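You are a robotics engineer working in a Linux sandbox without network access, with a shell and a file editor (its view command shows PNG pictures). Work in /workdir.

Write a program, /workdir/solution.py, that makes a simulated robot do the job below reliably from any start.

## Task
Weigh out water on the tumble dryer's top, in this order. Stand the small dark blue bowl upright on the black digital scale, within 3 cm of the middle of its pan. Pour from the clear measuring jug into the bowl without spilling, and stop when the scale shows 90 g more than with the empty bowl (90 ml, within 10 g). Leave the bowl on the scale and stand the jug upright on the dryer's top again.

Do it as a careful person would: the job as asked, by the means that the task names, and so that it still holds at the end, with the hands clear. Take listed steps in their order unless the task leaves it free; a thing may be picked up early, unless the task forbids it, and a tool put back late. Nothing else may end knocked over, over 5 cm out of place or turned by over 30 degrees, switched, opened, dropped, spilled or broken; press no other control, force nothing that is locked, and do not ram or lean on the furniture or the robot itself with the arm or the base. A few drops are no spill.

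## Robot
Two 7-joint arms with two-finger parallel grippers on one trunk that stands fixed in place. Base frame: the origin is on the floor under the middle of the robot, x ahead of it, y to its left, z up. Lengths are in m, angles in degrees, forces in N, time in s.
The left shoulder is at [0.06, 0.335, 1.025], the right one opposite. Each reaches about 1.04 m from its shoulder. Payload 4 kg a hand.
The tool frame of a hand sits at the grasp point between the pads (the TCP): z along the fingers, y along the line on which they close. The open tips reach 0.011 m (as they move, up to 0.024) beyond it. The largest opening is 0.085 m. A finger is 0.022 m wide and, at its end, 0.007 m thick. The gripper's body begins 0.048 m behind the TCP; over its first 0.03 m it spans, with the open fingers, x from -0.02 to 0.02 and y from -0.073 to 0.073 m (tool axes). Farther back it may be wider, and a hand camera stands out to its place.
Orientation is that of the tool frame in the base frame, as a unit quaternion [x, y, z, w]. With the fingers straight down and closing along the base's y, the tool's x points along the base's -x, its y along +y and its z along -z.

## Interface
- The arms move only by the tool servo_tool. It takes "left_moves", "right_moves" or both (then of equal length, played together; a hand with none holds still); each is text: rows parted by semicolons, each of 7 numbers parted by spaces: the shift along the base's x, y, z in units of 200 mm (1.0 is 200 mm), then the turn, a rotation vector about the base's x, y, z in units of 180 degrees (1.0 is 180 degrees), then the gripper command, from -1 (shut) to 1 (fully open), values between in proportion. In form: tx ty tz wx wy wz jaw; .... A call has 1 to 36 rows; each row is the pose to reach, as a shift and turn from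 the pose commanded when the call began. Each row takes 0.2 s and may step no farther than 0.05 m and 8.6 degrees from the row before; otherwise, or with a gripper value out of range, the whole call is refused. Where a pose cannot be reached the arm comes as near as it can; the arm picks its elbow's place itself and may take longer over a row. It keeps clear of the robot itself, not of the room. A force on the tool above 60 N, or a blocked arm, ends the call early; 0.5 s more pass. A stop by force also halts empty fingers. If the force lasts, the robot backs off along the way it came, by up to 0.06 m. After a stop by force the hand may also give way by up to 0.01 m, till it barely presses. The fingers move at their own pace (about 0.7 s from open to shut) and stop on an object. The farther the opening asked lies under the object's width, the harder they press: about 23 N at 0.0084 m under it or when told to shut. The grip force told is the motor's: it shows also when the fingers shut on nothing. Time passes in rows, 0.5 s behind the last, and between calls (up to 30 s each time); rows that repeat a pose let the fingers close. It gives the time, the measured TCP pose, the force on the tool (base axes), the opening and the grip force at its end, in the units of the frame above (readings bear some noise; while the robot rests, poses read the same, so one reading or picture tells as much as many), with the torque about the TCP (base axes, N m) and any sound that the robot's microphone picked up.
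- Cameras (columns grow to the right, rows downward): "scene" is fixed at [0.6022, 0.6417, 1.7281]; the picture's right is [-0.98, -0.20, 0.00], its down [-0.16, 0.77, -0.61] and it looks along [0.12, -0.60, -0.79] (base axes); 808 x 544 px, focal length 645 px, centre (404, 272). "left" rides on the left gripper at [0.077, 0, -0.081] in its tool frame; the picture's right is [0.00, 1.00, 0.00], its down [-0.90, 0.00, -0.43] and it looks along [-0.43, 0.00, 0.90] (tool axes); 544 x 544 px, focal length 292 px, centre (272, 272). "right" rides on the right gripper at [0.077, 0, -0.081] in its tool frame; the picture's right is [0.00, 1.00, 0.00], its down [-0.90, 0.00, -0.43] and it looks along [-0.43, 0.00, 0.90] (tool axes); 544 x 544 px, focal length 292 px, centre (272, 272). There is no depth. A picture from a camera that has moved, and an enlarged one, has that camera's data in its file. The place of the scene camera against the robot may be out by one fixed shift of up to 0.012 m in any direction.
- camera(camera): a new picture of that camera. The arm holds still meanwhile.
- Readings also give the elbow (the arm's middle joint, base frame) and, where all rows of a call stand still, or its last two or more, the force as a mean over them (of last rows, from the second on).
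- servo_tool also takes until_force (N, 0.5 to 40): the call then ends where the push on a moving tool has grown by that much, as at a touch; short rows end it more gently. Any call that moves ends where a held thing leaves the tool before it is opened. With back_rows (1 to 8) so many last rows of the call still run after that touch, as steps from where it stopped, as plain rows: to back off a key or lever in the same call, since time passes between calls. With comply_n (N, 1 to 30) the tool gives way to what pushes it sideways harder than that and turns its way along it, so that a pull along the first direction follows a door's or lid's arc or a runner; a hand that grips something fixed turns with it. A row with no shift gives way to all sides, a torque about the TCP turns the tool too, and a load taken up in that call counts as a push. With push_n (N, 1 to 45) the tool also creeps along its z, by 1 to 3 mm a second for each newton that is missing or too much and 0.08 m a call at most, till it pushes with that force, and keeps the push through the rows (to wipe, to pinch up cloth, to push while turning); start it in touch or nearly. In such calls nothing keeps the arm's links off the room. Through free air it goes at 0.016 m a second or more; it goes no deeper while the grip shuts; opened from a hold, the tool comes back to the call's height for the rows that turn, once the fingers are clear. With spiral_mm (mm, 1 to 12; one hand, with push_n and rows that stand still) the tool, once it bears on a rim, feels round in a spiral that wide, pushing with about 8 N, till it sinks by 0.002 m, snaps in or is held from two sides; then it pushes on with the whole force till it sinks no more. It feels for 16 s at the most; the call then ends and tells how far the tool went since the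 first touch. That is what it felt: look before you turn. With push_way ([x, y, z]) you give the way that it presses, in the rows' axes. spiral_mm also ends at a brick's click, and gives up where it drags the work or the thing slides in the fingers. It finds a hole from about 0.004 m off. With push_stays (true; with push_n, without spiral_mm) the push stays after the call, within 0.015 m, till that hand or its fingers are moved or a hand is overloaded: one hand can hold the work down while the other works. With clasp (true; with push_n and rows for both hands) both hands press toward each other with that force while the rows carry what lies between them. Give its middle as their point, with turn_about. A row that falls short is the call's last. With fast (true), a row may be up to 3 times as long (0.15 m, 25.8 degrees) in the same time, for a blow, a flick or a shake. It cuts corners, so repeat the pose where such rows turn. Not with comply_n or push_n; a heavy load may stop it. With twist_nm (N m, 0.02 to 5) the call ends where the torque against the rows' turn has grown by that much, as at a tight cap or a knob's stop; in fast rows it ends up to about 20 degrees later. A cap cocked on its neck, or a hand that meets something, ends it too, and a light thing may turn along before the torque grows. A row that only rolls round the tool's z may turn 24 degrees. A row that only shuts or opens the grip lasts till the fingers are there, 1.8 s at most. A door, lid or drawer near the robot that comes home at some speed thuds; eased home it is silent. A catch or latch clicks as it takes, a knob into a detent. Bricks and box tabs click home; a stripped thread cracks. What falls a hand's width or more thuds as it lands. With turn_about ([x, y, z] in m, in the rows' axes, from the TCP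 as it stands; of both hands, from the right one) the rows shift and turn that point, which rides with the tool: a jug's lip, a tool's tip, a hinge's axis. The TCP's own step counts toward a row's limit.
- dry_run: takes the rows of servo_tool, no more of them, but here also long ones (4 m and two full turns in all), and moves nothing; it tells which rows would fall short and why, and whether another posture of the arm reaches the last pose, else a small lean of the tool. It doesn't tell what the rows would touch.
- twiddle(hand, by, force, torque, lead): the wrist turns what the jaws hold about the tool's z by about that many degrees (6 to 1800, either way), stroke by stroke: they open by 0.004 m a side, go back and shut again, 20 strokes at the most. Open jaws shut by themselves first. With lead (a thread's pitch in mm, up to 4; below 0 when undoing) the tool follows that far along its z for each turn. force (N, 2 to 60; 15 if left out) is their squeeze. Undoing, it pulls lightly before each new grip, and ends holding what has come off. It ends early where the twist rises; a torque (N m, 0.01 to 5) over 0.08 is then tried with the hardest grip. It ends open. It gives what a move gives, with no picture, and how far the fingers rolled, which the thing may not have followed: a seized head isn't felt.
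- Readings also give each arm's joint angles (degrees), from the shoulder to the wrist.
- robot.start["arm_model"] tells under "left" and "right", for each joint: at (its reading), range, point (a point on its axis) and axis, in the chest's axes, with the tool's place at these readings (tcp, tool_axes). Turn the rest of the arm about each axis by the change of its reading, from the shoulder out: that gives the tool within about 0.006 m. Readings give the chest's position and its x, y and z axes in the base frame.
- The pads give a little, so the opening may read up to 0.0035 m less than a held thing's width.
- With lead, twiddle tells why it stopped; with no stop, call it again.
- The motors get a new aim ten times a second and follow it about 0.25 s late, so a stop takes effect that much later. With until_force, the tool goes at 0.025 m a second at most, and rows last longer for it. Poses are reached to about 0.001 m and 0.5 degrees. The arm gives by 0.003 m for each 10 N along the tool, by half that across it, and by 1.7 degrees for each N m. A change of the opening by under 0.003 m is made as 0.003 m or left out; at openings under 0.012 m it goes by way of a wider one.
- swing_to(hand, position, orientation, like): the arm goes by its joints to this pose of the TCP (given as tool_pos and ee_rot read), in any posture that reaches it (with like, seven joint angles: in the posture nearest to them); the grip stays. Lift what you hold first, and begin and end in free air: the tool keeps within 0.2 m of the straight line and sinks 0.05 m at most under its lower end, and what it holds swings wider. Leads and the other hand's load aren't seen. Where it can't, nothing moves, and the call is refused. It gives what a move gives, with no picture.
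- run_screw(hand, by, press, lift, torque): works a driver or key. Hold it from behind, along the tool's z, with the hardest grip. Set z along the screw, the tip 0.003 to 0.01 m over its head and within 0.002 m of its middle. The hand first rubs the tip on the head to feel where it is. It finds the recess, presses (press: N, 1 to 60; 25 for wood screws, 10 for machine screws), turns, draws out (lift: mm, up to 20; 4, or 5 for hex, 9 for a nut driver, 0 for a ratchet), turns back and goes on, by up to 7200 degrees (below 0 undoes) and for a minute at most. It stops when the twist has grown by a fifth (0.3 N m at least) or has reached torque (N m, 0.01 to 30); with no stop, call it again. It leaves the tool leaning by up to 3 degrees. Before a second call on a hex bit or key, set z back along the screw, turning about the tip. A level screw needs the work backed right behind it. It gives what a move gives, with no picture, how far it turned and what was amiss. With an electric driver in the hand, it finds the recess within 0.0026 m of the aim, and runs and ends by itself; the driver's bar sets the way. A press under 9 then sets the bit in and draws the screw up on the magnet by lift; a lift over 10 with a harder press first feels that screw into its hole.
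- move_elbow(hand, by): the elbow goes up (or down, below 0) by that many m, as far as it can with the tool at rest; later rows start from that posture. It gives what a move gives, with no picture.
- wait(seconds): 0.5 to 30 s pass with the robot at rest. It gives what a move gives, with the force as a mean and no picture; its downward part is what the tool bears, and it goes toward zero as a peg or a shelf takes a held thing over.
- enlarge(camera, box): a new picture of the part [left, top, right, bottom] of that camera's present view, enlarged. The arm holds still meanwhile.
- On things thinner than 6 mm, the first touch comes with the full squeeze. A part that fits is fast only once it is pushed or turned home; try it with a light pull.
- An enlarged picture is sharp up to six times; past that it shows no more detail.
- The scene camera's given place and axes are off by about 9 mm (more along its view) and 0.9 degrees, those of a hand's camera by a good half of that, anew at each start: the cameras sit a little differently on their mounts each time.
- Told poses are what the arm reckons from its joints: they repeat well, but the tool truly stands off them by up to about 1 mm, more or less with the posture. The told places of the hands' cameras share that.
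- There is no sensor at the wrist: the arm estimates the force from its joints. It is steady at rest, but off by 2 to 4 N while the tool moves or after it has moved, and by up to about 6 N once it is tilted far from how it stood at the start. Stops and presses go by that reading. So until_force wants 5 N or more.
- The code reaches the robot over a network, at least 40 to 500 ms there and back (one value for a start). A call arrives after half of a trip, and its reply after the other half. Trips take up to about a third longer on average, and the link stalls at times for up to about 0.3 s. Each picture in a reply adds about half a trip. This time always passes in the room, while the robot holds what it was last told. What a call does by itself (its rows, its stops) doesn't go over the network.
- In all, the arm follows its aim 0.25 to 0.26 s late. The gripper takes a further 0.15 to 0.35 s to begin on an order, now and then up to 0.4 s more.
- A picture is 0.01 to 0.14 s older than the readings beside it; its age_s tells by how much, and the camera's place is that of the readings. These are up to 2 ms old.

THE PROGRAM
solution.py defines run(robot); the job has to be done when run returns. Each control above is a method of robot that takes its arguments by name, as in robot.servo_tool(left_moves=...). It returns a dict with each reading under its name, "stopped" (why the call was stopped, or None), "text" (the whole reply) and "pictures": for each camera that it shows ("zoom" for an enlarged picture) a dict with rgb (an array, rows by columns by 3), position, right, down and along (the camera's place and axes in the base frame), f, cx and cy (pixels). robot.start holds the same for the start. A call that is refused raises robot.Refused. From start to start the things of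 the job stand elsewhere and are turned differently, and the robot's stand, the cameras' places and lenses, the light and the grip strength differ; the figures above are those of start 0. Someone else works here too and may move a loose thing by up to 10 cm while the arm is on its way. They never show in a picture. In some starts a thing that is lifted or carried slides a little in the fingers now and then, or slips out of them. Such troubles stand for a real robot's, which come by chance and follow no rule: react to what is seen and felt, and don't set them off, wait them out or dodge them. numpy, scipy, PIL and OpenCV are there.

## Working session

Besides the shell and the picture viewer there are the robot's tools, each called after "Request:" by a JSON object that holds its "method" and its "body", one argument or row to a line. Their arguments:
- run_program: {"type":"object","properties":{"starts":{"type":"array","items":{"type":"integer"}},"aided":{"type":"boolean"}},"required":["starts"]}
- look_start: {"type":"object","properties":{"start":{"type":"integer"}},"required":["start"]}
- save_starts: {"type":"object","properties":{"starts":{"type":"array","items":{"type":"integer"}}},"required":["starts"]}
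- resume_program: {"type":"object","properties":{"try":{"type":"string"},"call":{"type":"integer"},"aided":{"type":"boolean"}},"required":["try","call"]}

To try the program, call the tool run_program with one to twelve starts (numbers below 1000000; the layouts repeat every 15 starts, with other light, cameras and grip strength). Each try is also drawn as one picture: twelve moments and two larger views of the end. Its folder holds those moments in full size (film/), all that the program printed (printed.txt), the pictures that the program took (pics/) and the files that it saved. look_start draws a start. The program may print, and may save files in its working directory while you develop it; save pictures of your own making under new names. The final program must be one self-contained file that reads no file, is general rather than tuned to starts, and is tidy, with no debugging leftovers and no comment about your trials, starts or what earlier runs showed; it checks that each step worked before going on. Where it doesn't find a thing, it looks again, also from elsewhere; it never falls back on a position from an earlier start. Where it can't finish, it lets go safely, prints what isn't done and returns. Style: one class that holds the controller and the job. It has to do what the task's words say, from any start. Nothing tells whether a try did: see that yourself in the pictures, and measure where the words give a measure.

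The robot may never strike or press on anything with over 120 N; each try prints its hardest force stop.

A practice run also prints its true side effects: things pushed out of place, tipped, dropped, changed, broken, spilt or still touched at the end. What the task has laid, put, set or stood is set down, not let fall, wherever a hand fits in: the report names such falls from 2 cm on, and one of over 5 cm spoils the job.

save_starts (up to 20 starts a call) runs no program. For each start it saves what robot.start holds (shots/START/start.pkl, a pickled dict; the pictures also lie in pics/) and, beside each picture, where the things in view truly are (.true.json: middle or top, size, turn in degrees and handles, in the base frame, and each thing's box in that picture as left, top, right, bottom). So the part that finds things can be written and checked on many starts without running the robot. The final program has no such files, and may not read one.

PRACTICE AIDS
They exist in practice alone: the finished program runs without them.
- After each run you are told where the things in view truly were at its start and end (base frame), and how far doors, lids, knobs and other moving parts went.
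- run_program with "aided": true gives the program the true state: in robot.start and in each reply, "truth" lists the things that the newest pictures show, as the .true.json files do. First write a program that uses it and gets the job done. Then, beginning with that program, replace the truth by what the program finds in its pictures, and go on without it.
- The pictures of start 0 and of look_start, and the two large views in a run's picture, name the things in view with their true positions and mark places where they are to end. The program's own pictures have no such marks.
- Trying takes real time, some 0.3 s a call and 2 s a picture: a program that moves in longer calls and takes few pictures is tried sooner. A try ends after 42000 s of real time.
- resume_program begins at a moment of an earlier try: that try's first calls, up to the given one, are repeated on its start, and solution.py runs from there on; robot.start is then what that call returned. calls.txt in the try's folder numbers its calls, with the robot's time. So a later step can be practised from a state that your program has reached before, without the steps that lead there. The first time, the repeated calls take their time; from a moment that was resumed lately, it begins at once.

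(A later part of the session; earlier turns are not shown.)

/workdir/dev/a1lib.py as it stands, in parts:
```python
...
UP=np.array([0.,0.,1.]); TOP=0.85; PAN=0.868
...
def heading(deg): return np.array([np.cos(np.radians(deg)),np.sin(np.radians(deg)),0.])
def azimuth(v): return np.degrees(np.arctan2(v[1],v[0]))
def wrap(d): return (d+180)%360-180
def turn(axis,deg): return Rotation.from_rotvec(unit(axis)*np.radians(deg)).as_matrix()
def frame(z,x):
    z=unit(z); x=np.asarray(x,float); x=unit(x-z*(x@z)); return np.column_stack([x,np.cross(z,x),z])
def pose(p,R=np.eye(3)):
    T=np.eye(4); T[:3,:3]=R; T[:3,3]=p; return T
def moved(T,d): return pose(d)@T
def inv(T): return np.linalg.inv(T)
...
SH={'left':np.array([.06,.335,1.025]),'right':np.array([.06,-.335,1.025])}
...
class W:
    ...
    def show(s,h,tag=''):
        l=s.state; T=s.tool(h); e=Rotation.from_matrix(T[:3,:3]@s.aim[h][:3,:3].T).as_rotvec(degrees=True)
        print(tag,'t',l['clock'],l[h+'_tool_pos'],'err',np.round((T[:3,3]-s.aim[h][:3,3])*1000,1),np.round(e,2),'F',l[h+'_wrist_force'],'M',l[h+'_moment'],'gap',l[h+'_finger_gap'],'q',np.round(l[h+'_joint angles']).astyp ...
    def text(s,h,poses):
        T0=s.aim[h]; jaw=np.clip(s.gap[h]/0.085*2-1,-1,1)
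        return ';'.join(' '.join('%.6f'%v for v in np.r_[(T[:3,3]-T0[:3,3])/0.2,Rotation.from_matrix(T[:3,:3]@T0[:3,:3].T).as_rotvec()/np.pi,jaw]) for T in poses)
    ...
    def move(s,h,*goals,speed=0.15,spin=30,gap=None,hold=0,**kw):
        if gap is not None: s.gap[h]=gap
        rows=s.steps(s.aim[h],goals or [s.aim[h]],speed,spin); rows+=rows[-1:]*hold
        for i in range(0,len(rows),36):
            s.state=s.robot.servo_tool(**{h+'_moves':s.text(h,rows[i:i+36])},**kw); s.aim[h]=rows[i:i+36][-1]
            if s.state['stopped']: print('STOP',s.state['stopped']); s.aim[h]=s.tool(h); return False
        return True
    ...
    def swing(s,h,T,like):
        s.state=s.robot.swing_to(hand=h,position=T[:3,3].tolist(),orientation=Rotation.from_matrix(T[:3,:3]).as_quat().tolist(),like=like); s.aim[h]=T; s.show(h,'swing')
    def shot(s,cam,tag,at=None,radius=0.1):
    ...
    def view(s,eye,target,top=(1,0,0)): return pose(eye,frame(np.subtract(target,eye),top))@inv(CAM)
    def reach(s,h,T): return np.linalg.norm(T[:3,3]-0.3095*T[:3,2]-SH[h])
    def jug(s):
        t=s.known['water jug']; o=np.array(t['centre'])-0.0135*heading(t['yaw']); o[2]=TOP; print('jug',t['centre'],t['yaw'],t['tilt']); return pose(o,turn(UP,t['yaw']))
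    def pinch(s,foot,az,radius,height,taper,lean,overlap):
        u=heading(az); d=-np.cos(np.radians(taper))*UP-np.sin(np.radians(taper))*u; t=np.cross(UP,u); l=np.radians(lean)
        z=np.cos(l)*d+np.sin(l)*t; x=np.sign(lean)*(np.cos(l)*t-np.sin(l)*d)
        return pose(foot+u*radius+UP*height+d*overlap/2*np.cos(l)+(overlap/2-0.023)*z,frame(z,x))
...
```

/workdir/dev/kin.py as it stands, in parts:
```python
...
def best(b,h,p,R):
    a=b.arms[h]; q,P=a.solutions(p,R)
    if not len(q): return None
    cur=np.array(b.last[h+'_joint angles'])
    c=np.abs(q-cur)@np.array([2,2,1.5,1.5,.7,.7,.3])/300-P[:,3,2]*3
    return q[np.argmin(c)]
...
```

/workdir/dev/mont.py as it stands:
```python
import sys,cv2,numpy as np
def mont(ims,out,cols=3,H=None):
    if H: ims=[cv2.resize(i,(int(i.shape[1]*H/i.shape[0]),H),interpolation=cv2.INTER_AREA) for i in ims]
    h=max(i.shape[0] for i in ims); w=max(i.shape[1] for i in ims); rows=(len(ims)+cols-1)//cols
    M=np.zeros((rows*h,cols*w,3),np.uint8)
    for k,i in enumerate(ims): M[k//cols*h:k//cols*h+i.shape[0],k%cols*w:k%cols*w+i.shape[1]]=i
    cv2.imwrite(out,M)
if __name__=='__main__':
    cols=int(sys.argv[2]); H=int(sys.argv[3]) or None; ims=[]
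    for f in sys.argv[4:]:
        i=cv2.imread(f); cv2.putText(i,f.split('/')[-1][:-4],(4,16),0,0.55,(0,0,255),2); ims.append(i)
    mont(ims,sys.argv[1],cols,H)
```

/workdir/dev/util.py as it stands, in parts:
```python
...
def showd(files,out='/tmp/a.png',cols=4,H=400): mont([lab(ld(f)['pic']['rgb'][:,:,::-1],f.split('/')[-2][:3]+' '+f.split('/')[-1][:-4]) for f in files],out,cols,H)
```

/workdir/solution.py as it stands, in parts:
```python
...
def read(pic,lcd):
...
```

```bash
cd /workdir/dev; cat > a2.py <<'E'
# aided data collection on top of a1lib
class V(W):
    def bowl(s):
        t=s.known['lather bowl']; print('bowl',t['centre'],t['tilt']); return np.r_[t['centre'][:2],TOP]
    def pan(s):
        t=s.known['powder scale pan']; print('pan',t['top'],t['yaw']); return np.array(t['top'])
    def ok(s,h,*goals):
        r=s.robot.dry_run(**{h+'_moves':s.text(h,goals)})
        if 'every row is in reach' not in r['text']: print('DRY',r['text'])
    def over(s,h):
        sg=1 if h=='left' else -1
        s.swing(h,s.view([0.55,0.19*sg,1.29],[0.67,0.17*sg,TOP]),[15,15,-15,80,15,60,-35] if sg>0 else [-15,15,0,85,0,54,0])
    def plan_bowl(s,B,P):
        h='left'; best=None
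        for lean in (20,30,40,50,58):
          for sg in (1,-1):
            for az in range(0,360,5):
                G=s.pinch(B,az,0.041,0.043,14,sg*lean,0.022)
                off=abs(wrap(azimuth(G[:3,2])-azimuth(B-SH[h])))
                r=max(s.reach(h,G),s.reach(h,moved(G,UP*0.07)),s.reach(h,moved(G,P-B+UP*0.07)))
                c=lean+off*0.3+max(0,r-0.70)*1500+(5 if G[1,3]<B[1] else 0)
                if best is None or c<best[0]: best=(c,G,lean*sg,az,r)
        print('bowl grip',best[2:]); return best[1]
    def bowl_step(s):
        h='left'; s.over('right'); s.over(h); s.shot(h,'over'); s.shot('right','over')
        B=s.bowl(); P=s.pan(); s.jug(); s.shot(h,'bowl',B+UP*0.04,0.08); s.shot('right','scale',P-[0.018,0,0],0.15)
        for k in range(3):
            G=s.plan_bowl(B,P); s.ok(h,moved(G,UP*0.07),G,moved(G,P-B))
            s.move(h,moved(G,UP*0.07),gap=0.036); s.show(h,'hover'); s.shot(h,'bowlhover'); B0=B; B=s.bowl()
            if np.linalg.norm(B-B0)<0.003: break
            print('MOVED bowl')
        s.move(h,G,speed=0.06,until_force=10); s.shot(h,'bowlat'); s.bowl(); s.move(h,gap=0,hold=3); s.show(h,'shut'); s.bowl()
        s.move(h,moved(G,UP*0.032),speed=0.05); s.show(h,'lift'); s.shot(h,'bowllift'); s.bowl()
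        for k in range(3):
            D=moved(G,P-B); s.move(h,moved(D,UP*0.014),speed=0.1); s.show(h,'over'); s.shot(h,'bowlover'); s.shot('right','bowlover'); s.bowl(); P0=P; P=s.pan()
            if np.linalg.norm(P-P0)<0.003: break
            print('MOVED scale')
        s.move(h,moved(D,UP*0.0005),speed=0.02); s.show(h,'down')
        s.move(h,gap=0.03,hold=3); s.move(h,moved(D,UP*0.07),speed=0.08)
        s.gap[h]=0.085; s.move(h,s.view([0.55,0.19,1.29],[0.67,0.17,TOP])); s.show(h,'back'); s.shot(h,'placed'); s.shot(h,'scale',P-[0.018,0,0],0.15); s.B=s.bowl(); s.B[2]=PAN; s.P=s.pan()
    def look_jug(s):
        h='right'; o=s.jug()[:3,3]
        s.move(h,s.view(o+[-0.08,-0.01,0.40],o+[-0.03,0,0.1]),gap=0.085); s.show(h,'look'); s.shot(h,'jugwide'); o=s.jug()[:3,3]; s.shot(h,'jug',o+UP*0.11,0.125)
        return s.jug()
    def handle(s,J):
        pitch=np.radians(15); z=np.array([0,np.cos(pitch),-np.sin(pitch)]); G=J@pose(np.array([0.095,0,0.100])-0.010*z,frame(z,UP)); return G,moved(G,-G[:3,2]*0.08)
    def graspable(s,J):
        G,pre=s.handle(J); return -115<azimuth(J[:3,0])<-45 and s.reach('right',pre)>0.255
    def turn_jug(s,J,spot):
        h='right'; o=J[:3,3]; H=azimuth(J[:3,0]); best=None
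        for goal in (-90,-75,-60,-105):
          if not s.graspable(pose(spot,turn(UP,goal))): continue
          for delta in (wrap(goal-H),wrap(goal-H)-360*np.sign(wrap(goal-H))):
            for frac in (1,0.75,0.5):
              for lean in (15,-15,25,-25,35,-35):
                for a in list(range(50,126,15))+list(range(-50,-126,-15)):
                    G=inv(J)@s.pinch(o,H+a,0.058,0.145,4,lean,0.03)
                    path=[pose(o+(spot-o)*k,turn(UP,H+delta*frac*k))@G for k in np.linspace(0,1,5)]
                    r=max(s.reach(h,moved(T,UP*0.06)) for T in path); off=max(abs(wrap(azimuth(T[:3,2])-10)) for T in path)
                    c=abs(delta)*0.1+(1-frac)*100+abs(lean)*0.3+max(0,r-0.70)*2000+max(0,off-60)*0.5+max(0,off-90)*5+abs(goal+85)*0.3
                    if best is None or c<best[0]: best=(c,G,delta,frac,lean,a,r,off)
        print('turn',best[2:]); path=[pose(o+(spot-o)*k,turn(UP,H+best[2]*best[3]*k))@best[1] for k in np.linspace(0,1,9)]
        s.ok(h,moved(path[0],UP*0.06),path[0],*[moved(T,UP*0.015) for T in path],path[-1],moved(path[-1],UP*0.06))
        s.move(h,moved(path[0],UP*0.06),gap=0.036); s.show(h,'hover'); s.shot(h,'rimhover')
        if np.linalg.norm(s.jug()[:3,3]-o)>0.003: print('MOVED jug'); return
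        s.move(h,path[0],speed=0.06,until_force=10); s.move(h,gap=0,hold=3); s.show(h,'shut')
        s.move(h,moved(path[0],UP*0.015),speed=0.02,hold=2); s.show(h,'lift')
        s.move(h,*[moved(T,UP*0.015) for T in path[1:]],speed=0.05,spin=25); s.show(h,'turned'); s.shot(h,'rimturned'); s.jug()
        s.move(h,moved(path[-1],-UP*0.004),speed=0.02,until_force=10); s.show(h,'down'); s.move(h,gap=0.03,hold=3); s.move(h,moved(path[-1],UP*0.07),speed=0.08)
    def take_jug(s,J):
        h='right'; G,pre=s.handle(J)
        s.move(h,s.view([0.55,-0.3,1.27],[0.65,-0.3,TOP]))
        s.swing(h,pose([pre[0,3],pre[1,3],1.10],pre[:3,:3]),[-15,50,-30,110,-3,-63,28])
        s.shot(h,'handlehigh')
        for k in range(3):
            s.ok(h,pre,G); s.move(h,pre,gap=0.028); s.show(h,'pre'); s.shot(h,'handlepre'); J0=J; J=s.jug(); G,pre=s.handle(J)
            if np.linalg.norm(J[:3,3]-J0[:3,3])<0.003: break
            print('MOVED jug')
        s.move(h,G,speed=0.05,until_force=10); s.show(h,'at'); s.shot(h,'handleat'); s.jug()
        s.move(h,gap=0,hold=3); s.show(h,'shut')
        s.move('left',s.view(s.P+[-0.21,0.11,0.21],s.P+[-0.04,-0.04,0.04],top=(1,-0.4,1))); s.show('left','watch'); s.shot('left','watch'); s.shot('left','lcd',s.P-[0.104,0,0],0.05); J=s.jug()
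        s.G=inv(J)@G; s.J0=J
        s.move(h,moved(G,UP*0.025),speed=0.02,hold=2); s.show(h,'lift'); s.shot(h,'handlelift'); s.jug()
    def pp(s,tilt,ahead=0.0,clear=0.012):
        P=90; R=turn(heading(P+90),tilt-3)@turn(UP,P+180); Rt=turn(heading(P+90),tilt)@turn(UP,P+180); lip=np.array([-0.073,0,0.145])
        c,n=np.cos(np.radians(tilt)),np.sin(np.radians(tilt)); back,down=0.023*c+0.145*n,0.145*c-0.023*n
        z=max(0.85+down,0.911+(0.044+ahead)*down/back)+clear if tilt>30 else 0.868+down+0.012
        L=s.B+heading(P)*ahead; L[2]=z
        return pose(L-Rt@lip+Rt@s.G[:3,3],R@s.G[:3,:3])
    def run(s):
        s.shot('scene','all'); s.bowl_step(); h='right'
        s.shot(h,'over'); J=s.look_jug(); spot=s.P+[-0.02,-0.22,0]; spot[2]=TOP; spot[0]=max(spot[0],0.72)
        for k in range(4):
            if s.graspable(J): break
            s.turn_jug(J,spot); s.move(h,gap=0.085); s.shot(h,'after'); J=s.look_jug()
        s.take_jug(J)
        s.move(h,s.pp(3,-0.045),speed=0.06); s.move(h,s.pp(15,-0.03),speed=0.06,spin=10); s.show(h,'15'); s.shot('left','held'); s.shot('left','heldzoom',s.B+[0,-0.1,0.09],0.14); s.shot(h,'held'); s.jug()
        s.ok(h,*[s.pp(t) for t in range(35,66,10)])
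        D=s.J0@s.G; s.move(h,s.pp(3,-0.045),moved(D,UP*0.025),moved(D,UP*0.008),speed=0.06,spin=15)
        s.move(h,moved(D,-UP*0.006),speed=0.012,until_force=10); s.show(h,'down')
        s.move(h,gap=0.028,hold=3); s.move(h,moved(s.aim[h],-s.aim[h][:3,2]*0.08),speed=0.06); s.shot(h,'out'); s.jug(); s.move(h,moved(s.aim[h],UP*0.12))
def run(robot): V(robot).run()
E
cat a1lib.py a2.py > ../solution.py; python3 -c "import sys; sys.path.insert(0,'..'); import solution"
```

```text
(no output)
```

Request:
{"method": "run_program", "body": {
  "starts": [5,10,14,7],
  "aided": true
}}

```text
start 5: the program ran to its end; ended at 110 s after 70 calls; force stops 0; side effects: none; picture: runs/012_start5/film.png
truly, at the start (base frame, m): lather bowl middle [0.595, 0.187, 0.871], turned 29.0 degrees; powder scale pan top [0.718, -0.03, 0.868], turned -90.0 degrees; water jug middle [0.654, -0.209, 0.922], turned -176.0 degrees; tumble dryer top top [0.832, -0.05, 0.85], turned -90.0 degrees; tumble dryer water tank middle [0.615, 0.138, 0.768], slid to 0.0 (shut 0.0, open 0.2); powder scale tare button middle [0.614, -0.085, 0.869], slid to -0.0 (shut 0.0, open 0.002); tumble dryer program dial middle [0.533, -0.045, 0.776], turned to 0.0 degrees (shut 0.0, open 315.0); powder scale middle [0.7, -0.03, 0.859], turned -90.0 degrees
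truly, at the end (base frame, m): lather bowl middle [0.723, -0.031, 0.889], turned 29.0 degrees; water jug middle [0.72, -0.264, 0.922], turned -89.0 degrees; tumble dryer top top [0.832, -0.05, 0.85], turned -90.0 degrees; powder scale tare button middle [0.614, -0.085, 0.869], slid to -0.0 (shut 0.0, open 0.002); powder scale middle [0.7, -0.03, 0.859], turned -90.0 degrees; tumble dryer program dial middle [0.533, -0.045, 0.776], turned to 0.0 degrees (shut 0.0, open 315.0); vinegar bowl middle [0.69, -0.51, 0.876], turned -90.0 degrees; kettle switch middle [0.853, -0.227, 0.888], turned to 0.0 degrees (shut 0.0, open 14.0); washing machine soap drawer middle [0.634, -0.494, 0.77], slid to 0.0 (shut 0.0, open 0.2); kettle lid middle [0.951, -0.175, 1.065], turned to -0.0 degrees (shut 0.0, open 82.0); kettle middle [0.95, -0.203, 0.964], turned -90.0 degrees; lid middle [0.97, -0.58, 0.964], turned -98.0 degrees; kettle base middle [0.95, -0.172, 0.861], turned -90.0 degrees
truly, parts that move: tumble dryer water tank slides from 0 (shut) to 200 (open) mm: 0 at the start, 0 to 0 on the way, 0 at the end; powder scale tare button slides from 0 (shut) to 2 (open) mm: -0 at the start, -0 to -0 on the way, -0 at the end; tumble dryer program dial turns from 0 (shut) to 315 (open) degrees: 0 at the start, 0 to 0 on the way, 0 at the end; tumble dryer power button slides from 0 (shut) to 2 (open) mm: -0 at the start, -0 to -0 on the way, -0 at the end; kettle lid turns from 0 (shut) to 82 (open) degrees: -0 at the start, -0 to -0 on the way, -0 at the end; kettle switch turns from 0 (shut) to 14 (open) degrees: 0 at the start, 0 to 0 on the way, 0 at the end; tumble dryer start button slides from 0 (shut) to 2 (open) mm: -0 at the start, -0 to -0 on the way, -0 at the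 end; washing machine soap drawer slides from 0 (shut) to 200 (open) mm: 0 at the start, 0 to 0 on the way, 0 at the end
ap 0.0052 q [ 22  42   1  55  12  74 -39] 
turned t 58.6 [0.6658, -0.2323, 1.0041] err [ 0.6 -0.   0.8] [ 0.09  0.03 -0.25] F [2.3, 0.0, -9.1] M [0.23, 0.71, 0.23] gap 0.0056 q [-11  40 -29  64   8  69  58] 
jug [0.72, -0.263, 0.938] -91.0 0
down t 60.3 [0.6657, -0.232, 0.9885] err [0.5 0.3 4.2] [-0.04 -0.2  -0.19] F [2.8, -0.2, 0.7] M [-0.03, 0.94, 0.38] gap 0.0056 q [-11  40 -29  66   8  66  58] 
jug [0.72, -0.263, 0.922] -91.0 0
look t 70.5 [0.6235, -0.2562, 1.1396] err [-0.1 -0.4  0.1] [ 0.09 -0.17  0.15] F [1.2, -1.2, -1.1] M [0.13, 0.19, 0.19] gap 0.0853 q [  0  12 -12  87  10  47 -16] 
jug [0.72, -0.263, 0.922] -91.0 0
jug [0.72, -0.263, 0.922] -91.0 0
swing t 77.2 [0.6317, -0.3437, 1.0998] err [ 0.  -0.7 -0.2] [0.22 0.27 0.15] F [2.4, -2.1, -1.0] M [0.05, 0.04, 0.19] gap 0.0853 q [-45  20 -54 131 -16 -41  26] 
pre t 78.9 [0.6319, -0.3422, 0.9727] err [ 0.2  0.8 -0.6] [ 0.01 -0.05 -0.15] F [2.0, -1.0, -0.6] M [0.01, 0.12, 0.12] gap 0.0284 q [-32  46 -43 138  -9 -73  31] 
jug [0.72, -0.263, 0.922] -91.0 0
at t 82.8 [0.7092, -0.3435, 0.9524] err [ 0.3  0.8 -0.2] [ 0.08 -0.05 -0.24] F [2.2, -1.6, -0.9] M [0.05, 0.03, 0.3] gap 0.0284 q [-30  51 -42 124  -8 -65  34] 
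jug [0.72, -0.263, 0.922] -91.0 0
shut t 84.9 [0.709, -0.3437, 0.9525] err [ 0.1  0.6 -0.1] [ 0.97 -0.15 -0.27] F [2.9, 1.0, 0.4] M [0.51, -0.16, 0.04] gap 0.0099 q [-31  52 -42 124  -8 -64  33] 
watch t 92.3 [0.5516, 0.0309, 0.9869] err [ 0.6  0.3 -0.6] [-0.01  0.07 -0.1 ] F [-1.5, -2.6, 2.0] M [0.14, 0.04, 0.35] gap 0.0848 q [ -20   78  -83  138  167   79 -113] 
jug [0.72, -0.264, 0.923] -91.0 0
lift t 94.9 [0.7086, -0.3439, 0.9773] err [-0.3  0.4 -0.3] [ 0.01  0.21 -0.15] F [1.5, -1.8, -7.6] M [-0.51, 0.35, 0.23] gap 0.0099 q [-31  47 -43 124 -11 -60  34] 
jug [0.72, -0.265, 0.943] -91.0 3
15 t 99.1 [0.7138, -0.2337, 1.0164] err [ 0.5 -0.4  0. ] [ 0.34 -0.24 -0.24] F [0.7, -0.1, -7.5] M [-0.44, 0.15, 0.04] gap 0.0099 q [-10  41 -40 119 -32 -64  49] 
jug [0.723, -0.164, 0.965] -90.0 15
STOP stopped in row 5 (right hand): the force on the tool changed by as much as was asked; the commanded pose now lies on the row's line, as far along as the tool got
down t 104.8 [0.7094, -0.3451, 0.9569] err [0. 0. 0.] [0. 0. 0.] F [2.4, -1.7, -3.7] M [-0.11, 0.18, 0.19] gap 0.0099 q [-31  51 -42 125  -6 -65  31] stopped in row 5 (right hand): the force on the tool changed by as much as was asked; the commanded pose now lies on the row's line, as far along as the tool got
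jug [0.72, -0.264, 0.922] -89.0 0

start 10: the program ran to its end; ended at 129 s after 70 calls; force stops 0; side effects: none; picture: runs/012_start10/film.png
truly, at the start (base frame, m): lather bowl middle [0.981, 0.244, 0.871], turned 141.0 degrees; powder scale pan top [0.818, 0.02, 0.868], turned -90.0 degrees; water jug middle [0.83, -0.209, 0.922], turned -137.0 degrees; tumble dryer top top [0.932, 0.0, 0.85], turned -90.0 degrees; tumble dryer program dial middle [0.633, 0.005, 0.776], turned to 0.0 degrees (shut 0.0, open 315.0); powder scale tare button middle [0.714, -0.035, 0.869], slid to -0.0 (shut 0.0, open 0.002); tumble dryer water tank middle [0.715, 0.188, 0.768], slid to 0.0 (shut 0.0, open 0.2)
truly, at the end (base frame, m): lather bowl middle [0.816, 0.019, 0.889], turned 138.0 degrees; powder scale pan top [0.818, 0.02, 0.868], turned -90.0 degrees; water jug middle [0.796, -0.218, 0.922], turned -91.0 degrees; tumble dryer top top [0.932, 0.0, 0.85], turned -90.0 degrees; powder scale tare button middle [0.714, -0.035, 0.869], slid to -0.0 (shut 0.0, open 0.002); powder scale middle [0.8, 0.02, 0.859], turned -90.0 degrees; tumble dryer program dial middle [0.633, 0.005, 0.776], turned to 0.0 degrees (shut 0.0, open 315.0); tumble dryer water tank middle [0.715, 0.188, 0.768], slid to 0.0 (shut 0.0, open 0.2); vinegar bowl middle [0.79, -0.46, 0.876], turned -90.0 degrees; kettle switch middle [0.953, -0.178, 0.888], turned to 0.0 degrees (shut 0.0, open 14.0); washing machine soap drawer middle [0.734, -0.445, 0.77], slid to 0.0 (shut 0.0, open 0.2); kettle lid middle [1.051, -0.126, 1.065], turned to -0.0 degrees (shut 0.0, open 82.0); kettle middle [1.05, -0.154, 0.964], turned -90.0 degrees; detergent cup middle [0.83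, -0.65, 0.88], turned -90.0 degrees; lid middle [1.07, -0.53, 0.964], turned -98.0 degrees
truly, parts that move: tumble dryer program dial turns from 0 (shut) to 315 (open) degrees: 0 at the start, 0 to 0 on the way, 0 at the end; powder scale tare button slides from 0 (shut) to 2 (open) mm: -0 at the start, -0 to -0 on the way, -0 at the end; tumble dryer water tank slides from 0 (shut) to 200 (open) mm: 0 at the start, 0 to 0 on the way, 0 at the end; tumble dryer power button slides from 0 (shut) to 2 (open) mm: -0 at the start, -0 to -0 on the way, -0 at the end; tumble dryer start button slides from 0 (shut) to 2 (open) mm: -0 at the start, -0 to -0 on the way, -0 at the end; cold tap turns from 0 (shut) to 85 (open) degrees: 0 at the start, 0 to 0 on the way, 0 at the end; tap spout turns from 0 (shut) to 60 (open) degrees: 0 at the start, 0 to 0 on the way, 0 at the end; kettle lid turns from 0 (shut) to 82 (open) degrees: -0 at the start, -0 to -0 on the way, -0 at the end
q [ 9 44 -7 59  3 42 10] 
turned t 69.3 [0.7419, -0.185, 1.0038] err [-0.4 -0.4 -0.5] [ 0.03  0.28 -0.3 ] F [-3.2, 1.0, -7.1] M [0.13, 0.08, -0.29] gap 0.0065 q [-16  50 -37  56  -3  61  67] 
jug [0.796, -0.216, 0.937] -92.0 0
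down t 71.7 [0.7424, -0.1849, 0.9899] err [ 0.1 -0.3  4.6] [ 0.09  0.   -0.3 ] F [-4.6, -0.4, 2.3] M [0.53, 0.01, -0.27] gap 0.0068 q [-17  50 -37  58  -3  59  68] 
jug [0.797, -0.216, 0.922] -92.0 0
look t 82.2 [0.7011, -0.2087, 1.1396] err [0.3 0.1 0.1] [ 0.12 -0.03  0.04] F [-2.3, -2.7, -0.6] M [0.63, -0.23, 0.11] gap 0.0853 q [ 11  23  -4  71  10  52 -19] 
jug [0.797, -0.216, 0.922] -92.0 0
jug [0.797, -0.216, 0.922] -92.0 0
swing t 90.7 [0.7069, -0.2945, 1.1001] err [-0.4 -0.1  0.1] [0.   0.27 0.12] F [-3.9, -1.7, 2.2] M [0.16, 0.06, 0.32] gap 0.0853 q [-17  24 -32 118 -27 -40  30] 
pre t 93.3 [0.7067, -0.2937, 0.9727] err [-0.6  0.7 -0.6] [-0.01 -0.21  0.12] F [-4.5, -2.9, 0.8] M [0.34, -0.25, 0.55] gap 0.0285 q [-14  43 -30 124 -16 -64  24] 
jug [0.797, -0.216, 0.922] -92.0 0
at t 97.9 [0.7843, -0.2968, 0.9526] err [-0.2  0.3  0. ] [-0.1  -0.21  0.05] F [-4.3, -3.3, 0.3] M [0.31, -0.23, 0.67] gap 0.0285 q [-13  50 -28 110 -15 -56  27] 
jug [0.797, -0.216, 0.922] -92.0 0
shut t 100.5 [0.7845, -0.2968, 0.953] err [-0.   0.3  0.4] [ 0.96 -0.22 -0.01] F [-4.0, -2.4, 0.9] M [0.9, -0.24, 0.59] gap 0.0099 q [-13  50 -28 110 -15 -56  26] 
watch t 103.4 [0.6502, 0.0805, 0.9884] err [-0.8 -0.1  0.9] [-0.14 -0.14  0.03] F [-1.4, -1.2, 1.4] M [-0.09, 0.31, 0.11] gap 0.0853 q [  1  40 -16 125  22 -59  -9] 
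jug [0.797, -0.216, 0.923] -92.0 0
lift t 107.2 [0.7839, -0.2976, 0.9773] err [-0.6 -0.5 -0.3] [-0.09  0.12  0.05] F [-3.6, -3.7, -7.2] M [-0.41, -0.13, 0.7] gap 0.0099 q [-13  46 -28 110 -17 -52  28] 
jug [0.796, -0.219, 0.942] -92.0 3
15 t 113.4 [0.8058, -0.1857, 1.0164] err [-0.5 -1.4 -0.2] [-0.13  0.03 -0.05] F [-4.3, -3.3, -6.0] M [-0.38, 0.01, 0.55] gap 0.0099 q [  6  44 -21  99 -38 -49  49] 
jug [0.816, -0.115, 0.966] -90.0 15
STOP stopped in row 6 (right hand): the force on the tool changed by as much as was asked; the commanded pose now lies on the row's line, as far along as the tool got
down t 121.4 [0.7849, -0.2984, 0.953] err [0. 0. 0.] [0. 0. 0.] F [-4.1, -3.6, -1.0] M [0.1, -0.19, 0.57] gap 0.0096 q [-13  50 -28 110 -14 -56  24] stopped in row 6 (right hand): the force on the tool changed by as much as was asked; the commanded pose now lies on the row's line, as far along as the tool got
jug [0.796, -0.218, 0.922] -91.0 0

start 14: the program ran to its end; ended at 85 s after 54 calls; force stops 0; side effects: none; picture: runs/012_start14/film.png
truly, at the start (base frame, m): lather bowl middle [0.985, 0.159, 0.871], turned -9.0 degrees; powder scale pan top [0.768, 0.07, 0.868], turned -90.0 degrees; water jug middle [0.801, -0.182, 0.922], turned -89.0 degrees; tumble dryer top top [0.882, 0.05, 0.85], turned -90.0 degrees; powder scale tare button middle [0.664, 0.015, 0.869], slid to -0.0 (shut 0.0, open 0.002); tumble dryer start button middle [0.591, -0.205, 0.76], slid to -0.0 (shut 0.0, open 0.002); tumble dryer power button middle [0.591, -0.1, 0.76], slid to -0.0 (shut 0.0, open 0.002); tumble dryer program dial middle [0.583, 0.055, 0.776], turned to 0.0 degrees (shut 0.0, open 315.0)
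truly, at the end (base frame, m): lather bowl middle [0.766, 0.069, 0.889], turned -13.0 degrees; powder scale pan top [0.768, 0.07, 0.868], turned -90.0 degrees; water jug middle [0.801, -0.183, 0.922], turned -89.0 degrees; tumble dryer top top [0.882, 0.05, 0.85], turned -90.0 degrees; powder scale tare button middle [0.664, 0.015, 0.869], slid to -0.0 (shut 0.0, open 0.002); powder scale middle [0.75, 0.07, 0.859], turned -90.0 degrees; tumble dryer program dial middle [0.583, 0.055, 0.776], turned to 0.0 degrees (shut 0.0, open 315.0); tumble dryer water tank middle [0.665, 0.238, 0.768], slid to 0.0 (shut 0.0, open 0.2); vinegar bowl middle [0.74, -0.41, 0.876], turned -90.0 degrees; kettle switch middle [0.903, -0.128, 0.888], turned to 0.0 degrees (shut 0.0, open 14.0); kettle lid middle [1.001, -0.076, 1.065], turned to -0.0 degrees (shut 0.0, open 82.0); washing machine soap drawer middle [0.684, -0.395, 0.77], slid to 0.0 (shut 0.0, open 0.2); kettle middle [1.0, -0.104, 0.964], turned -90.0 degrees; lid middle [1.02, -0.48, 0.964], turned -98.0 degrees; kettle base middle [1.0, -0.072, 0.861], turned -90.0 degrees; laundry pod tub middle [1.02, -0.48, 0.908], turned -98.0 degrees
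truly, parts that move: powder scale tare button slides from 0 (shut) to 2 (open) mm: -0 at the start, -0 to -0 on the way, -0 at the end; tumble dryer start button slides from 0 (shut) to 2 (open) mm: -0 at the start, -0 to -0 on the way, -0 at the end; tumble dryer power button slides from 0 (shut) to 2 (open) mm: -0 at the start, -0 to -0 on the way, -0 at the end; tumble dryer program dial turns from 0 (shut) to 315 (open) degrees: 0 at the start, 0 to 0 on the way, 0 at the end; tumble dryer water tank slides from 0 (shut) to 200 (open) mm: 0 at the start, 0 to 0 on the way, 0 at the end; kettle lid turns from 0 (shut) to 82 (open) degrees: -0 at the start, -0 to -0 on the way, -0 at the end; kettle switch turns from 0 (shut) to 14 (open) degrees: 0 at the start, 0 to 0 on the way, 0 at the end; cold tap turns from 0 (shut) to 85 (open) degrees: 0 at the start, 0 to 0 on the way, 0 at the end
 0.07, 0.868] -90.0
down t 37.0 [0.7589, 0.1111, 0.9117] err [ 0.1 -0.1 -0.4] [-0.17  0.1   0.22] F [0.3, 2.2, -0.4] M [-0.06, -0.01, -0.14] gap 0.0096 q [ 27  42  10  96 -10  -9 -19] 
back t 43.2 [0.5444, 0.1857, 1.1778] err [-0.2  0.8 -0.7] [-0.01  0.03  0.13] F [1.9, 0.5, 0.1] M [0.04, 0.17, -0.13] gap 0.0851 q [ 61  -1  36  97  21  47 -35] 
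bowl [0.766, 0.069, 0.889] 0
pan [0.768, 0.07, 0.868] -90.0
jug [0.801, -0.182, 0.922] -89.0 0
look t 45.5 [0.7043, -0.1752, 1.139] err [ 0.2 -0.4 -0.5] [-0.02  0.3   0.12] F [1.7, -2.8, 2.5] M [0.11, 0.18, 0.34] gap 0.0851 q [ 11  25 -11  67  17  55 -26] 
jug [0.801, -0.182, 0.922] -89.0 0
jug [0.801, -0.182, 0.922] -89.0 0
swing t 52.7 [0.7154, -0.2645, 1.0998] err [-0.1  0.5 -0.2] [ 0.08 -0.05  0.22] F [0.7, -3.2, 2.3] M [-0.16, 0.11, 0.44] gap 0.0851 q [-15  25 -32 116 -26 -39  30] 
pre t 54.5 [0.7156, -0.2641, 0.9735] err [0.1 0.9 0.2] [ 0.08 -0.05  0.22] F [2.3, -2.2, 2.1] M [-0.14, 0.07, 0.41] gap 0.0275 q [-12  44 -30 122 -16 -62  25] 
jug [0.801, -0.182, 0.922] -89.0 0
at t 58.5 [0.7928, -0.2641, 0.9519] err [ 0.  -0.4 -0.7] [0.06 0.11 0.05] F [0.4, -1.5, 2.0] M [-0.4, 0.07, 0.22] gap 0.0275 q [-10  50 -27 108 -14 -53  27] 
jug [0.801, -0.182, 0.922] -89.0 0
shut t 60.6 [0.7926, -0.2631, 0.9528] err [-0.2  0.6  0.2] [0.95 0.12 0.02] F [0.6, -2.8, 2.5] M [0.24, -0.06, 0.33] gap 0.0099 q [-11  50 -28 108 -14 -53  26] 
watch t 65.2 [0.6008, 0.1304, 0.9882] err [-0.2 -0.2  0.7] [ 0.06 -0.04 -0.  ] F [1.0, 2.4, -1.0] M [-0.02, -0.08, -0.35] gap 0.0851 q [-20  42 -34 134  24 -61   6] 
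jug [0.801, -0.182, 0.923] -89.0 0
lift t 67.9 [0.7924, -0.2637, 0.9772] err [-0.4 -0.  -0.4] [ 0.01 -0.05  0.31] F [0.1, -2.4, -6.1] M [-0.95, -0.05, 0.27] gap 0.0099 q [-11  47 -28 108 -16 -51  28] 
jug [0.801, -0.184, 0.943] -89.0 3
15 t 72.7 [0.7558, -0.1337, 1.0162] err [-0.5  0.6 -0.4] [0.06 0.21 0.08] F [0.1, -1.3, -5.0] M [-0.68, -0.04, 0.08] gap 0.0099 q [ 12  42 -25 104 -44 -57  51] 
jug [0.766, -0.064, 0.966] -90.0 15
STOP stopped in row 6 (right hand): the force on the tool changed by as much as was asked; the commanded pose now lies on the row's line, as far along as the tool got
down t 79.1 [0.7926, -0.2641, 0.9541] err [0. 0. 0.] [0. 0. 0.] F [0.3, -1.8, 1.0] M [-0.24, 0.24, -0.02] gap 0.0096 q [-11  50 -28 108 -14 -54  26] stopped in row 6 (right hand): the force on the tool changed by as much as was asked; the commanded pose now lies on the row's line, as far along as the tool got
jug [0.801, -0.183, 0.922] -89.0 0

start 7: the program ran to its end; ended at 113 s after 70 calls; force stops 0; side effects: none; picture: runs/012_start7/film.png
truly, at the start (base frame, m): lather bowl middle [0.813, 0.2, 0.871], turned 153.0 degrees; powder scale pan top [0.718, 0.02, 0.868], turned -90.0 degrees; water jug middle [0.664, -0.235, 0.922], turned -16.0 degrees; tumble dryer top top [0.832, 0.0, 0.85], turned -90.0 degrees; powder scale tare button middle [0.614, -0.035, 0.869], slid to -0.0 (shut 0.0, open 0.002)
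truly, at the end (base frame, m): lather bowl middle [0.721, 0.019, 0.889], turned 157.0 degrees; water jug middle [0.72, -0.216, 0.922], turned -91.0 degrees; tumble dryer top top [0.832, 0.0, 0.85], turned -90.0 degrees; powder scale tare button middle [0.614, -0.035, 0.869], slid to -0.0 (shut 0.0, open 0.002); powder scale middle [0.7, 0.02, 0.859], turned -90.0 degrees; tumble dryer program dial middle [0.533, 0.005, 0.776], turned to 0.0 degrees (shut 0.0, open 315.0); tumble dryer water tank middle [0.615, 0.188, 0.768], slid to 0.0 (shut 0.0, open 0.2); vinegar bowl middle [0.69, -0.46, 0.876], turned -90.0 degrees; tumble dryer power button middle [0.541, -0.15, 0.76], slid to -0.0 (shut 0.0, open 0.002); kettle switch middle [0.853, -0.178, 0.888], turned to 0.0 degrees (shut 0.0, open 14.0); kettle lid middle [0.951, -0.126, 1.065], turned to -0.0 degrees (shut 0.0, open 82.0); washing machine soap drawer middle [0.634, -0.445, 0.77], slid to 0.0 (shut 0.0, open 0.2); kettle middle [0.95, -0.154, 0.964], turned -90.0 degrees; detergent cup middle [0.73, -0.65, 0.88], turned -90.0 degrees; kettle base middle [0.95, -0.122, 0.861], turned -90.0 degrees; lid middle [0.97, -0.53, 0.964], turned -98.0 degrees
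truly, parts that move: powder scale tare button slides from 0 (shut) to 2 (open) mm: -0 at the start, -0 to -0 on the way, -0 at the end; tumble dryer power button slides from 0 (shut) to 2 (open) mm: -0 at the start, -0 to -0 on the way, -0 at the end; kettle switch turns from 0 (shut) to 14 (open) degrees: 0 at the start, 0 to 0 on the way, 0 at the end; tumble dryer start button slides from 0 (shut) to 2 (open) mm: -0 at the start, -0 to -0 on the way, -0 at the end; kettle lid turns from 0 (shut) to 82 (open) degrees: -0 at the start, -0 to -0 on the way, -0 at the end; tumble dryer program dial turns from 0 (shut) to 315 (open) degrees: 0 at the start, 0 to 0 on the way, 0 at the end; tumble dryer water tank slides from 0 (shut) to 200 (open) mm: 0 at the start, 0 to 0 on the way, 0 at the end; cold tap turns from 0 (shut) to 85 (open) degrees: 0 at the start, 0 to 0 on the way, 0 at the end
 commanded pose now lies on the row's line, as far along as the tool got
down t 59.4 [0.6751, -0.2346, 1.0059] err [0. 0. 0.] [0. 0. 0.] F [-0.9, 3.5, 0.5] M [-0.71, -0.44, 0.0] gap 0.0051 q [ 28  39  27  63  -6  70 -57] stopped in row 3 (right hand): the force on the tool changed by as much as was asked; the commanded pose now lies on the row's line, as far along as the tool got
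jug [0.723, -0.215, 0.922] -94.0 0
look t 67.6 [0.6265, -0.2086, 1.1389] err [-0.8 -0.7 -0.6] [0.13 0.29 0.41] F [0.4, 3.3, -2.5] M [-0.41, -0.18, -0.35] gap 0.085 q [ 29  13  17  85   3  48 -15] 
jug [0.723, -0.215, 0.922] -94.0 0
jug [0.723, -0.215, 0.922] -94.0 0
swing t 75.4 [0.6306, -0.2897, 1.1] err [0.  0.5 0. ] [-0.12 -0.11  0.01] F [0.5, 5.1, -0.8] M [-0.14, -0.24, -0.65] gap 0.085 q [-23  18 -43 130 -34 -48  31] 
pre t 77.7 [0.6305, -0.2895, 0.973] err [-0.1  0.7 -0.3] [-0.11  0.05  0.01] F [-1.9, 3.5, 0.1] M [-0.05, -0.01, -0.26] gap 0.0277 q [-14  43 -37 137 -23 -78  25] 
jug [0.723, -0.215, 0.922] -94.0 0
at t 81.9 [0.7075, -0.2954, 0.9524] err [-0.2  0.2 -0.2] [-0.11  0.05  0.01] F [-3.1, 5.2, -0.2] M [-0.14, -0.15, -0.63] gap 0.0277 q [-15  48 -34 124 -19 -69  29] 
jug [0.723, -0.215, 0.922] -94.0 0
shut t 84.3 [0.7074, -0.2948, 0.9528] err [-0.3  0.8  0.2] [ 0.94  0.01 -0.05] F [-1.5, 6.8, -0.6] M [0.57, -0.34, -0.6] gap 0.0101 q [-16  48 -34 124 -19 -69  28] 
watch t 91.2 [0.5502, 0.0798, 0.9871] err [-0.8 -0.8 -0.4] [ 0.21 -0.01 -0.21] F [-1.4, 1.3, -0.7] M [-0.28, 0.15, -0.29] gap 0.0846 q [ -30   81  -86  141  167   74 -108] 
jug [0.723, -0.217, 0.923] -94.0 0
lift t 95.1 [0.7081, -0.2962, 0.9783] err [ 0.4 -0.6  0.7] [-0.12 -0.2   0.01] F [-1.7, 3.1, -7.9] M [-0.74, -0.04, -0.56] gap 0.0101 q [-16  44 -36 124 -21 -66  30] 
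jug [0.723, -0.219, 0.944] -94.0 3
15 t 99.8 [0.7121, -0.1828, 1.0174] err [ 0.9 -0.5  1.3] [ 0.13  0.11 -0.  ] F [-1.8, 3.1, -9.3] M [-0.67, -0.44, -0.35] gap 0.0101 q [  1  40 -34 116 -39 -63  48] 
jug [0.721, -0.113, 0.966] -89.0 15
STOP stopped in row 5 (right hand): the force on the tool changed by as much as was asked; the commanded pose now lies on the row's line, as far along as the tool got
down t 106.4 [0.7079, -0.2948, 0.9563] err [0. 0. 0.] [0. 0. 0.] F [-0.9, 4.7, -5.9] M [-0.37, -0.33, -0.56] gap 0.0097 q [-16  48 -35 124 -19 -68  28] stopped in row 5 (right hand): the force on the tool changed by as much as was asked; the commanded pose now lies on the row's line, as far along as the tool got
jug [0.72, -0.216, 0.922] -91.0 0
```

```bash
cd /workdir/runs; for d in 012*; do echo $d $(stat -c %y $d/solution.py | cut -c12-19) $(stat -c %y $d/printed.txt | cut -c12-19); done; grep -E "^(bowl|turn|MOVED|DRY|STOP|shut|lift|over|turned|down|at)" 012_start7/printed.txt | cut -c1-150 | head -32; grep -E "MOVED|DRY|grip|^turn " 012*/printed.txt | cut -c1-200
```

```text
012_start10 08:10:30 08:13:13
012_start14 08:10:29 08:12:22
012_start5 08:10:30 08:12:59
012_start7 08:10:31 08:12:58
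bowl [0.813, 0.2, 0.871] 0
bowl grip (-20, 115, np.float64(0.6502325388265634))
bowl [0.813, 0.2, 0.871] 0
bowl [0.813, 0.2, 0.871] 0
shut t 27.2 [0.7915, 0.2354, 0.8932] err [-0.4 -0.2 -0.7] [ 0.09  0.15 -0.13] F [-0.5, 2.1, 0.4] M [-0.35, -0.07, -0.3] gap 0.0086 q [  3  50  -8  63 
bowl [0.813, 0.2, 0.871] 0
lift t 28.7 [0.7918, 0.2358, 0.9267] err [-0.1  0.2  0.8] [ 0.09  0.15 -0.13] F [0.3, 1.5, 0.2] M [-0.23, 0.16, -0.28] gap 0.0086 q [  3  48  -8  60  
bowl [0.814, 0.198, 0.907] 4
over t 32.0 [0.6968, 0.0562, 0.9264] err [-0.1  0.6  0.5] [ 0.09  0.15 -0.13] F [-2.1, 2.4, -2.0] M [-0.13, -0.36, -0.31] gap 0.0082 q [ 25  42  -2  7
bowl [0.72, 0.019, 0.905] 4
down t 34.1 [0.6972, 0.0562, 0.912] err [ 0.3  0.6 -0.4] [ 0.09  0.15 -0.13] F [-1.4, 2.5, -1.8] M [-0.26, -0.18, -0.23] gap 0.0082 q [ 25  43  -2  72
bowl [0.721, 0.019, 0.889] 0
turn (np.float64(-74.0), 1, 15, -50, np.float64(0.6515228400204456), np.float64(45.40782241882272))
shut t 51.9 [0.6719, -0.2846, 0.9884] err [-0.6  0.1  0.1] [-0.27  0.1   0.15] F [-2.0, 3.5, 0.9] M [-0.48, -0.18, 0.04] gap 0.0055 q [  0  35   2  70
lift t 53.8 [0.6726, -0.2849, 1.0029] err [ 0.1 -0.2 -0.4] [-0.15  0.13  0.05] F [-2.0, 2.9, -8.5] M [-0.73, -0.37, -0.2] gap 0.0055 q [  0  35   2  6
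turned t 57.7 [0.675, -0.2348, 1.0058] err [0.4 0.6 2.5] [-0.42 -0.08 -0.21] F [-1.9, 2.8, 1.6] M [-0.55, -0.39, 0.1] gap 0.0051 q [ 28  39  27  63  -
STOP stopped in row 3 (right hand): the force on the tool changed by as much as was asked; the commanded pose now lies on the row's line, as far along
down t 59.4 [0.6751, -0.2346, 1.0059] err [0. 0. 0.] [0. 0. 0.] F [-0.9, 3.5, 0.5] M [-0.71, -0.44, 0.0] gap 0.0051 q [ 28  39  27  63  -6  70 -57] st
at t 81.9 [0.7075, -0.2954, 0.9524] err [-0.2  0.2 -0.2] [-0.11  0.05  0.01] F [-3.1, 5.2, -0.2] M [-0.14, -0.15, -0.63] gap 0.0277 q [-15  48 -34 124
shut t 84.3 [0.7074, -0.2948, 0.9528] err [-0.3  0.8  0.2] [ 0.94  0.01 -0.05] F [-1.5, 6.8, -0.6] M [0.57, -0.34, -0.6] gap 0.0101 q [-16  48 -34 124
lift t 95.1 [0.7081, -0.2962, 0.9783] err [ 0.4 -0.6  0.7] [-0.12 -0.2   0.01] F [-1.7, 3.1, -7.9] M [-0.74, -0.04, -0.56] gap 0.0101 q [-16  44 -36 1
STOP stopped in row 5 (right hand): the force on the tool changed by as much as was asked; the commanded pose now lies on the row's line, as far along
down t 106.4 [0.7079, -0.2948, 0.9563] err [0. 0. 0.] [0. 0. 0.] F [-0.9, 4.7, -5.9] M [-0.37, -0.33, -0.56] gap 0.0097 q [-16  48 -35 124 -19 -68  28
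012_start10/printed.txt:bowl grip (-50, 95, np.float64(0.6811315277788556))
012_start10/printed.txt:turn (np.float64(47.0), 1, -35, -110, np.float64(0.6655299783615909), np.float64(54.31081875777221))
012_start14/printed.txt:bowl grip (-50, 90, np.float64(0.6967851800814623))
012_start5/printed.txt:bowl grip (-20, 110, np.float64(0.6423454791863348))
012_start5/printed.txt:turn (np.float64(86.0), 1, -15, -110, np.float64(0.6756741925332957), np.float64(45.40782241882272))
012_start7/printed.txt:bowl grip (-20, 115, np.float64(0.6502325388265634))
012_start7/printed.txt:turn (np.float64(-74.0), 1, 15, -50, np.float64(0.6515228400204456), np.float64(45.40782241882272))
```

```bash
cd /workdir/dev; ls ../runs/012_start7/*.pkl | xargs -n1 basename | tr '\n' ' '; python3 -c "
from util import *
g=lambda s,t: sorted(glob.glob('../runs/012_start%d/d*_%s.pkl'%(s,t)))[0]
showd([g(7,'right_rimhover'),g(7,'right_rimturned'),g(7,'left_over'),g(7,'right_over'),g(14,'left_bowlhover'),g(14,'right_bowlover'),g(5,'left_bowlover'),g(10,'left_held')],'/tmp/a.png',4,420)"
```

```text
d001_scene_all.pkl d002_left_over.pkl d003_right_over.pkl d004_left_bowl.pkl d005_right_scale.pkl d006_left_bowlhover.pkl d007_left_bowlat.pkl d008_left_bowllift.pkl d009_left_bowlover.pkl d010_right_bowlover.pkl d011_left_placed.pkl d012_left_scale.pkl d013_right_over.pkl d014_right_jugwide.pkl d015_right_jug.pkl d016_right_rimhover.pkl d017_right_rimturned.pkl d018_right_after.pkl d019_right_jugwide.pkl d020_right_jug.pkl d021_right_handlehigh.pkl d022_right_handlepre.pkl d023_right_handleat.pkl d024_left_watch.pkl d025_left_lcd.pkl d026_right_handlelift.pkl d027_left_held.pkl d028_left_heldzoom.pkl d029_right_held.pkl d030_right_out.pkl 
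```

View /tmp/a.png

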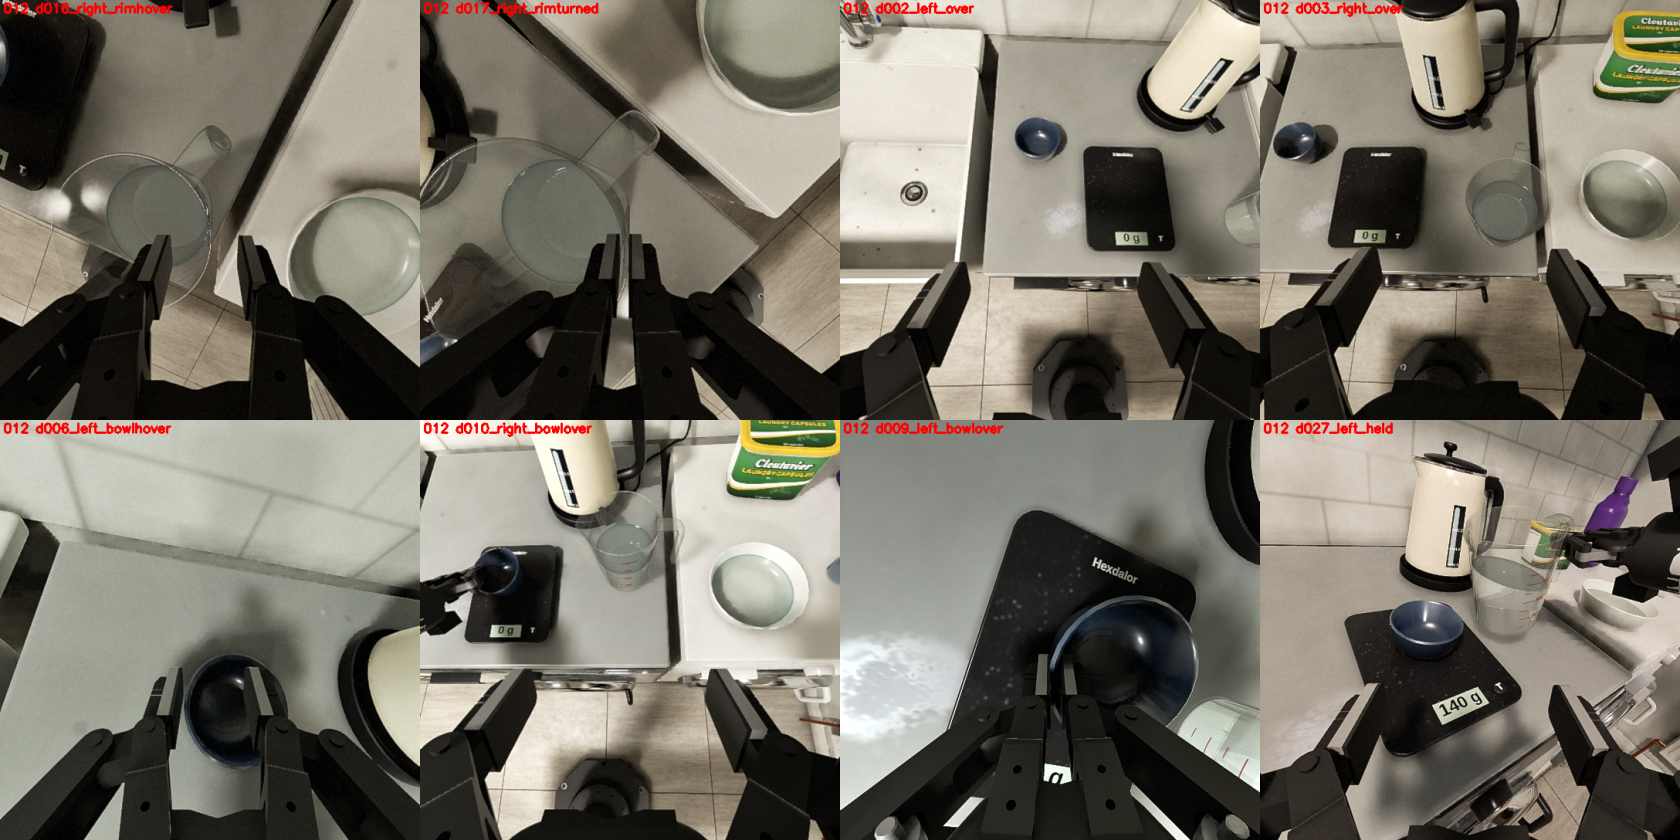

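```bash
cd /workdir/dev; python3 - <<'E'
s=open('a2.py').read()
s=s.replace("s.move('left',s.view(s.P+[-0.21,0.11,0.21],s.P+[-0.04,-0.04,0.04],top=(1,-0.4,1)))","s.swing('left',s.view(s.P+[-0.19,0.12,0.23],s.P+[-0.05,-0.03,0.03],top=(1,-0.4,1)),[-20,42,-34,130,24,-55,6])")
s=s.replace("def run(robot): V(robot).run()","def run(robot):\n    import sys; sys.stdout=open('log.txt','w',buffering=1); V(robot).run()")
open('a2.py','w').write(s)
E
cat a1lib.py a2.py > ../solution.py
```

```text
(no output)
```

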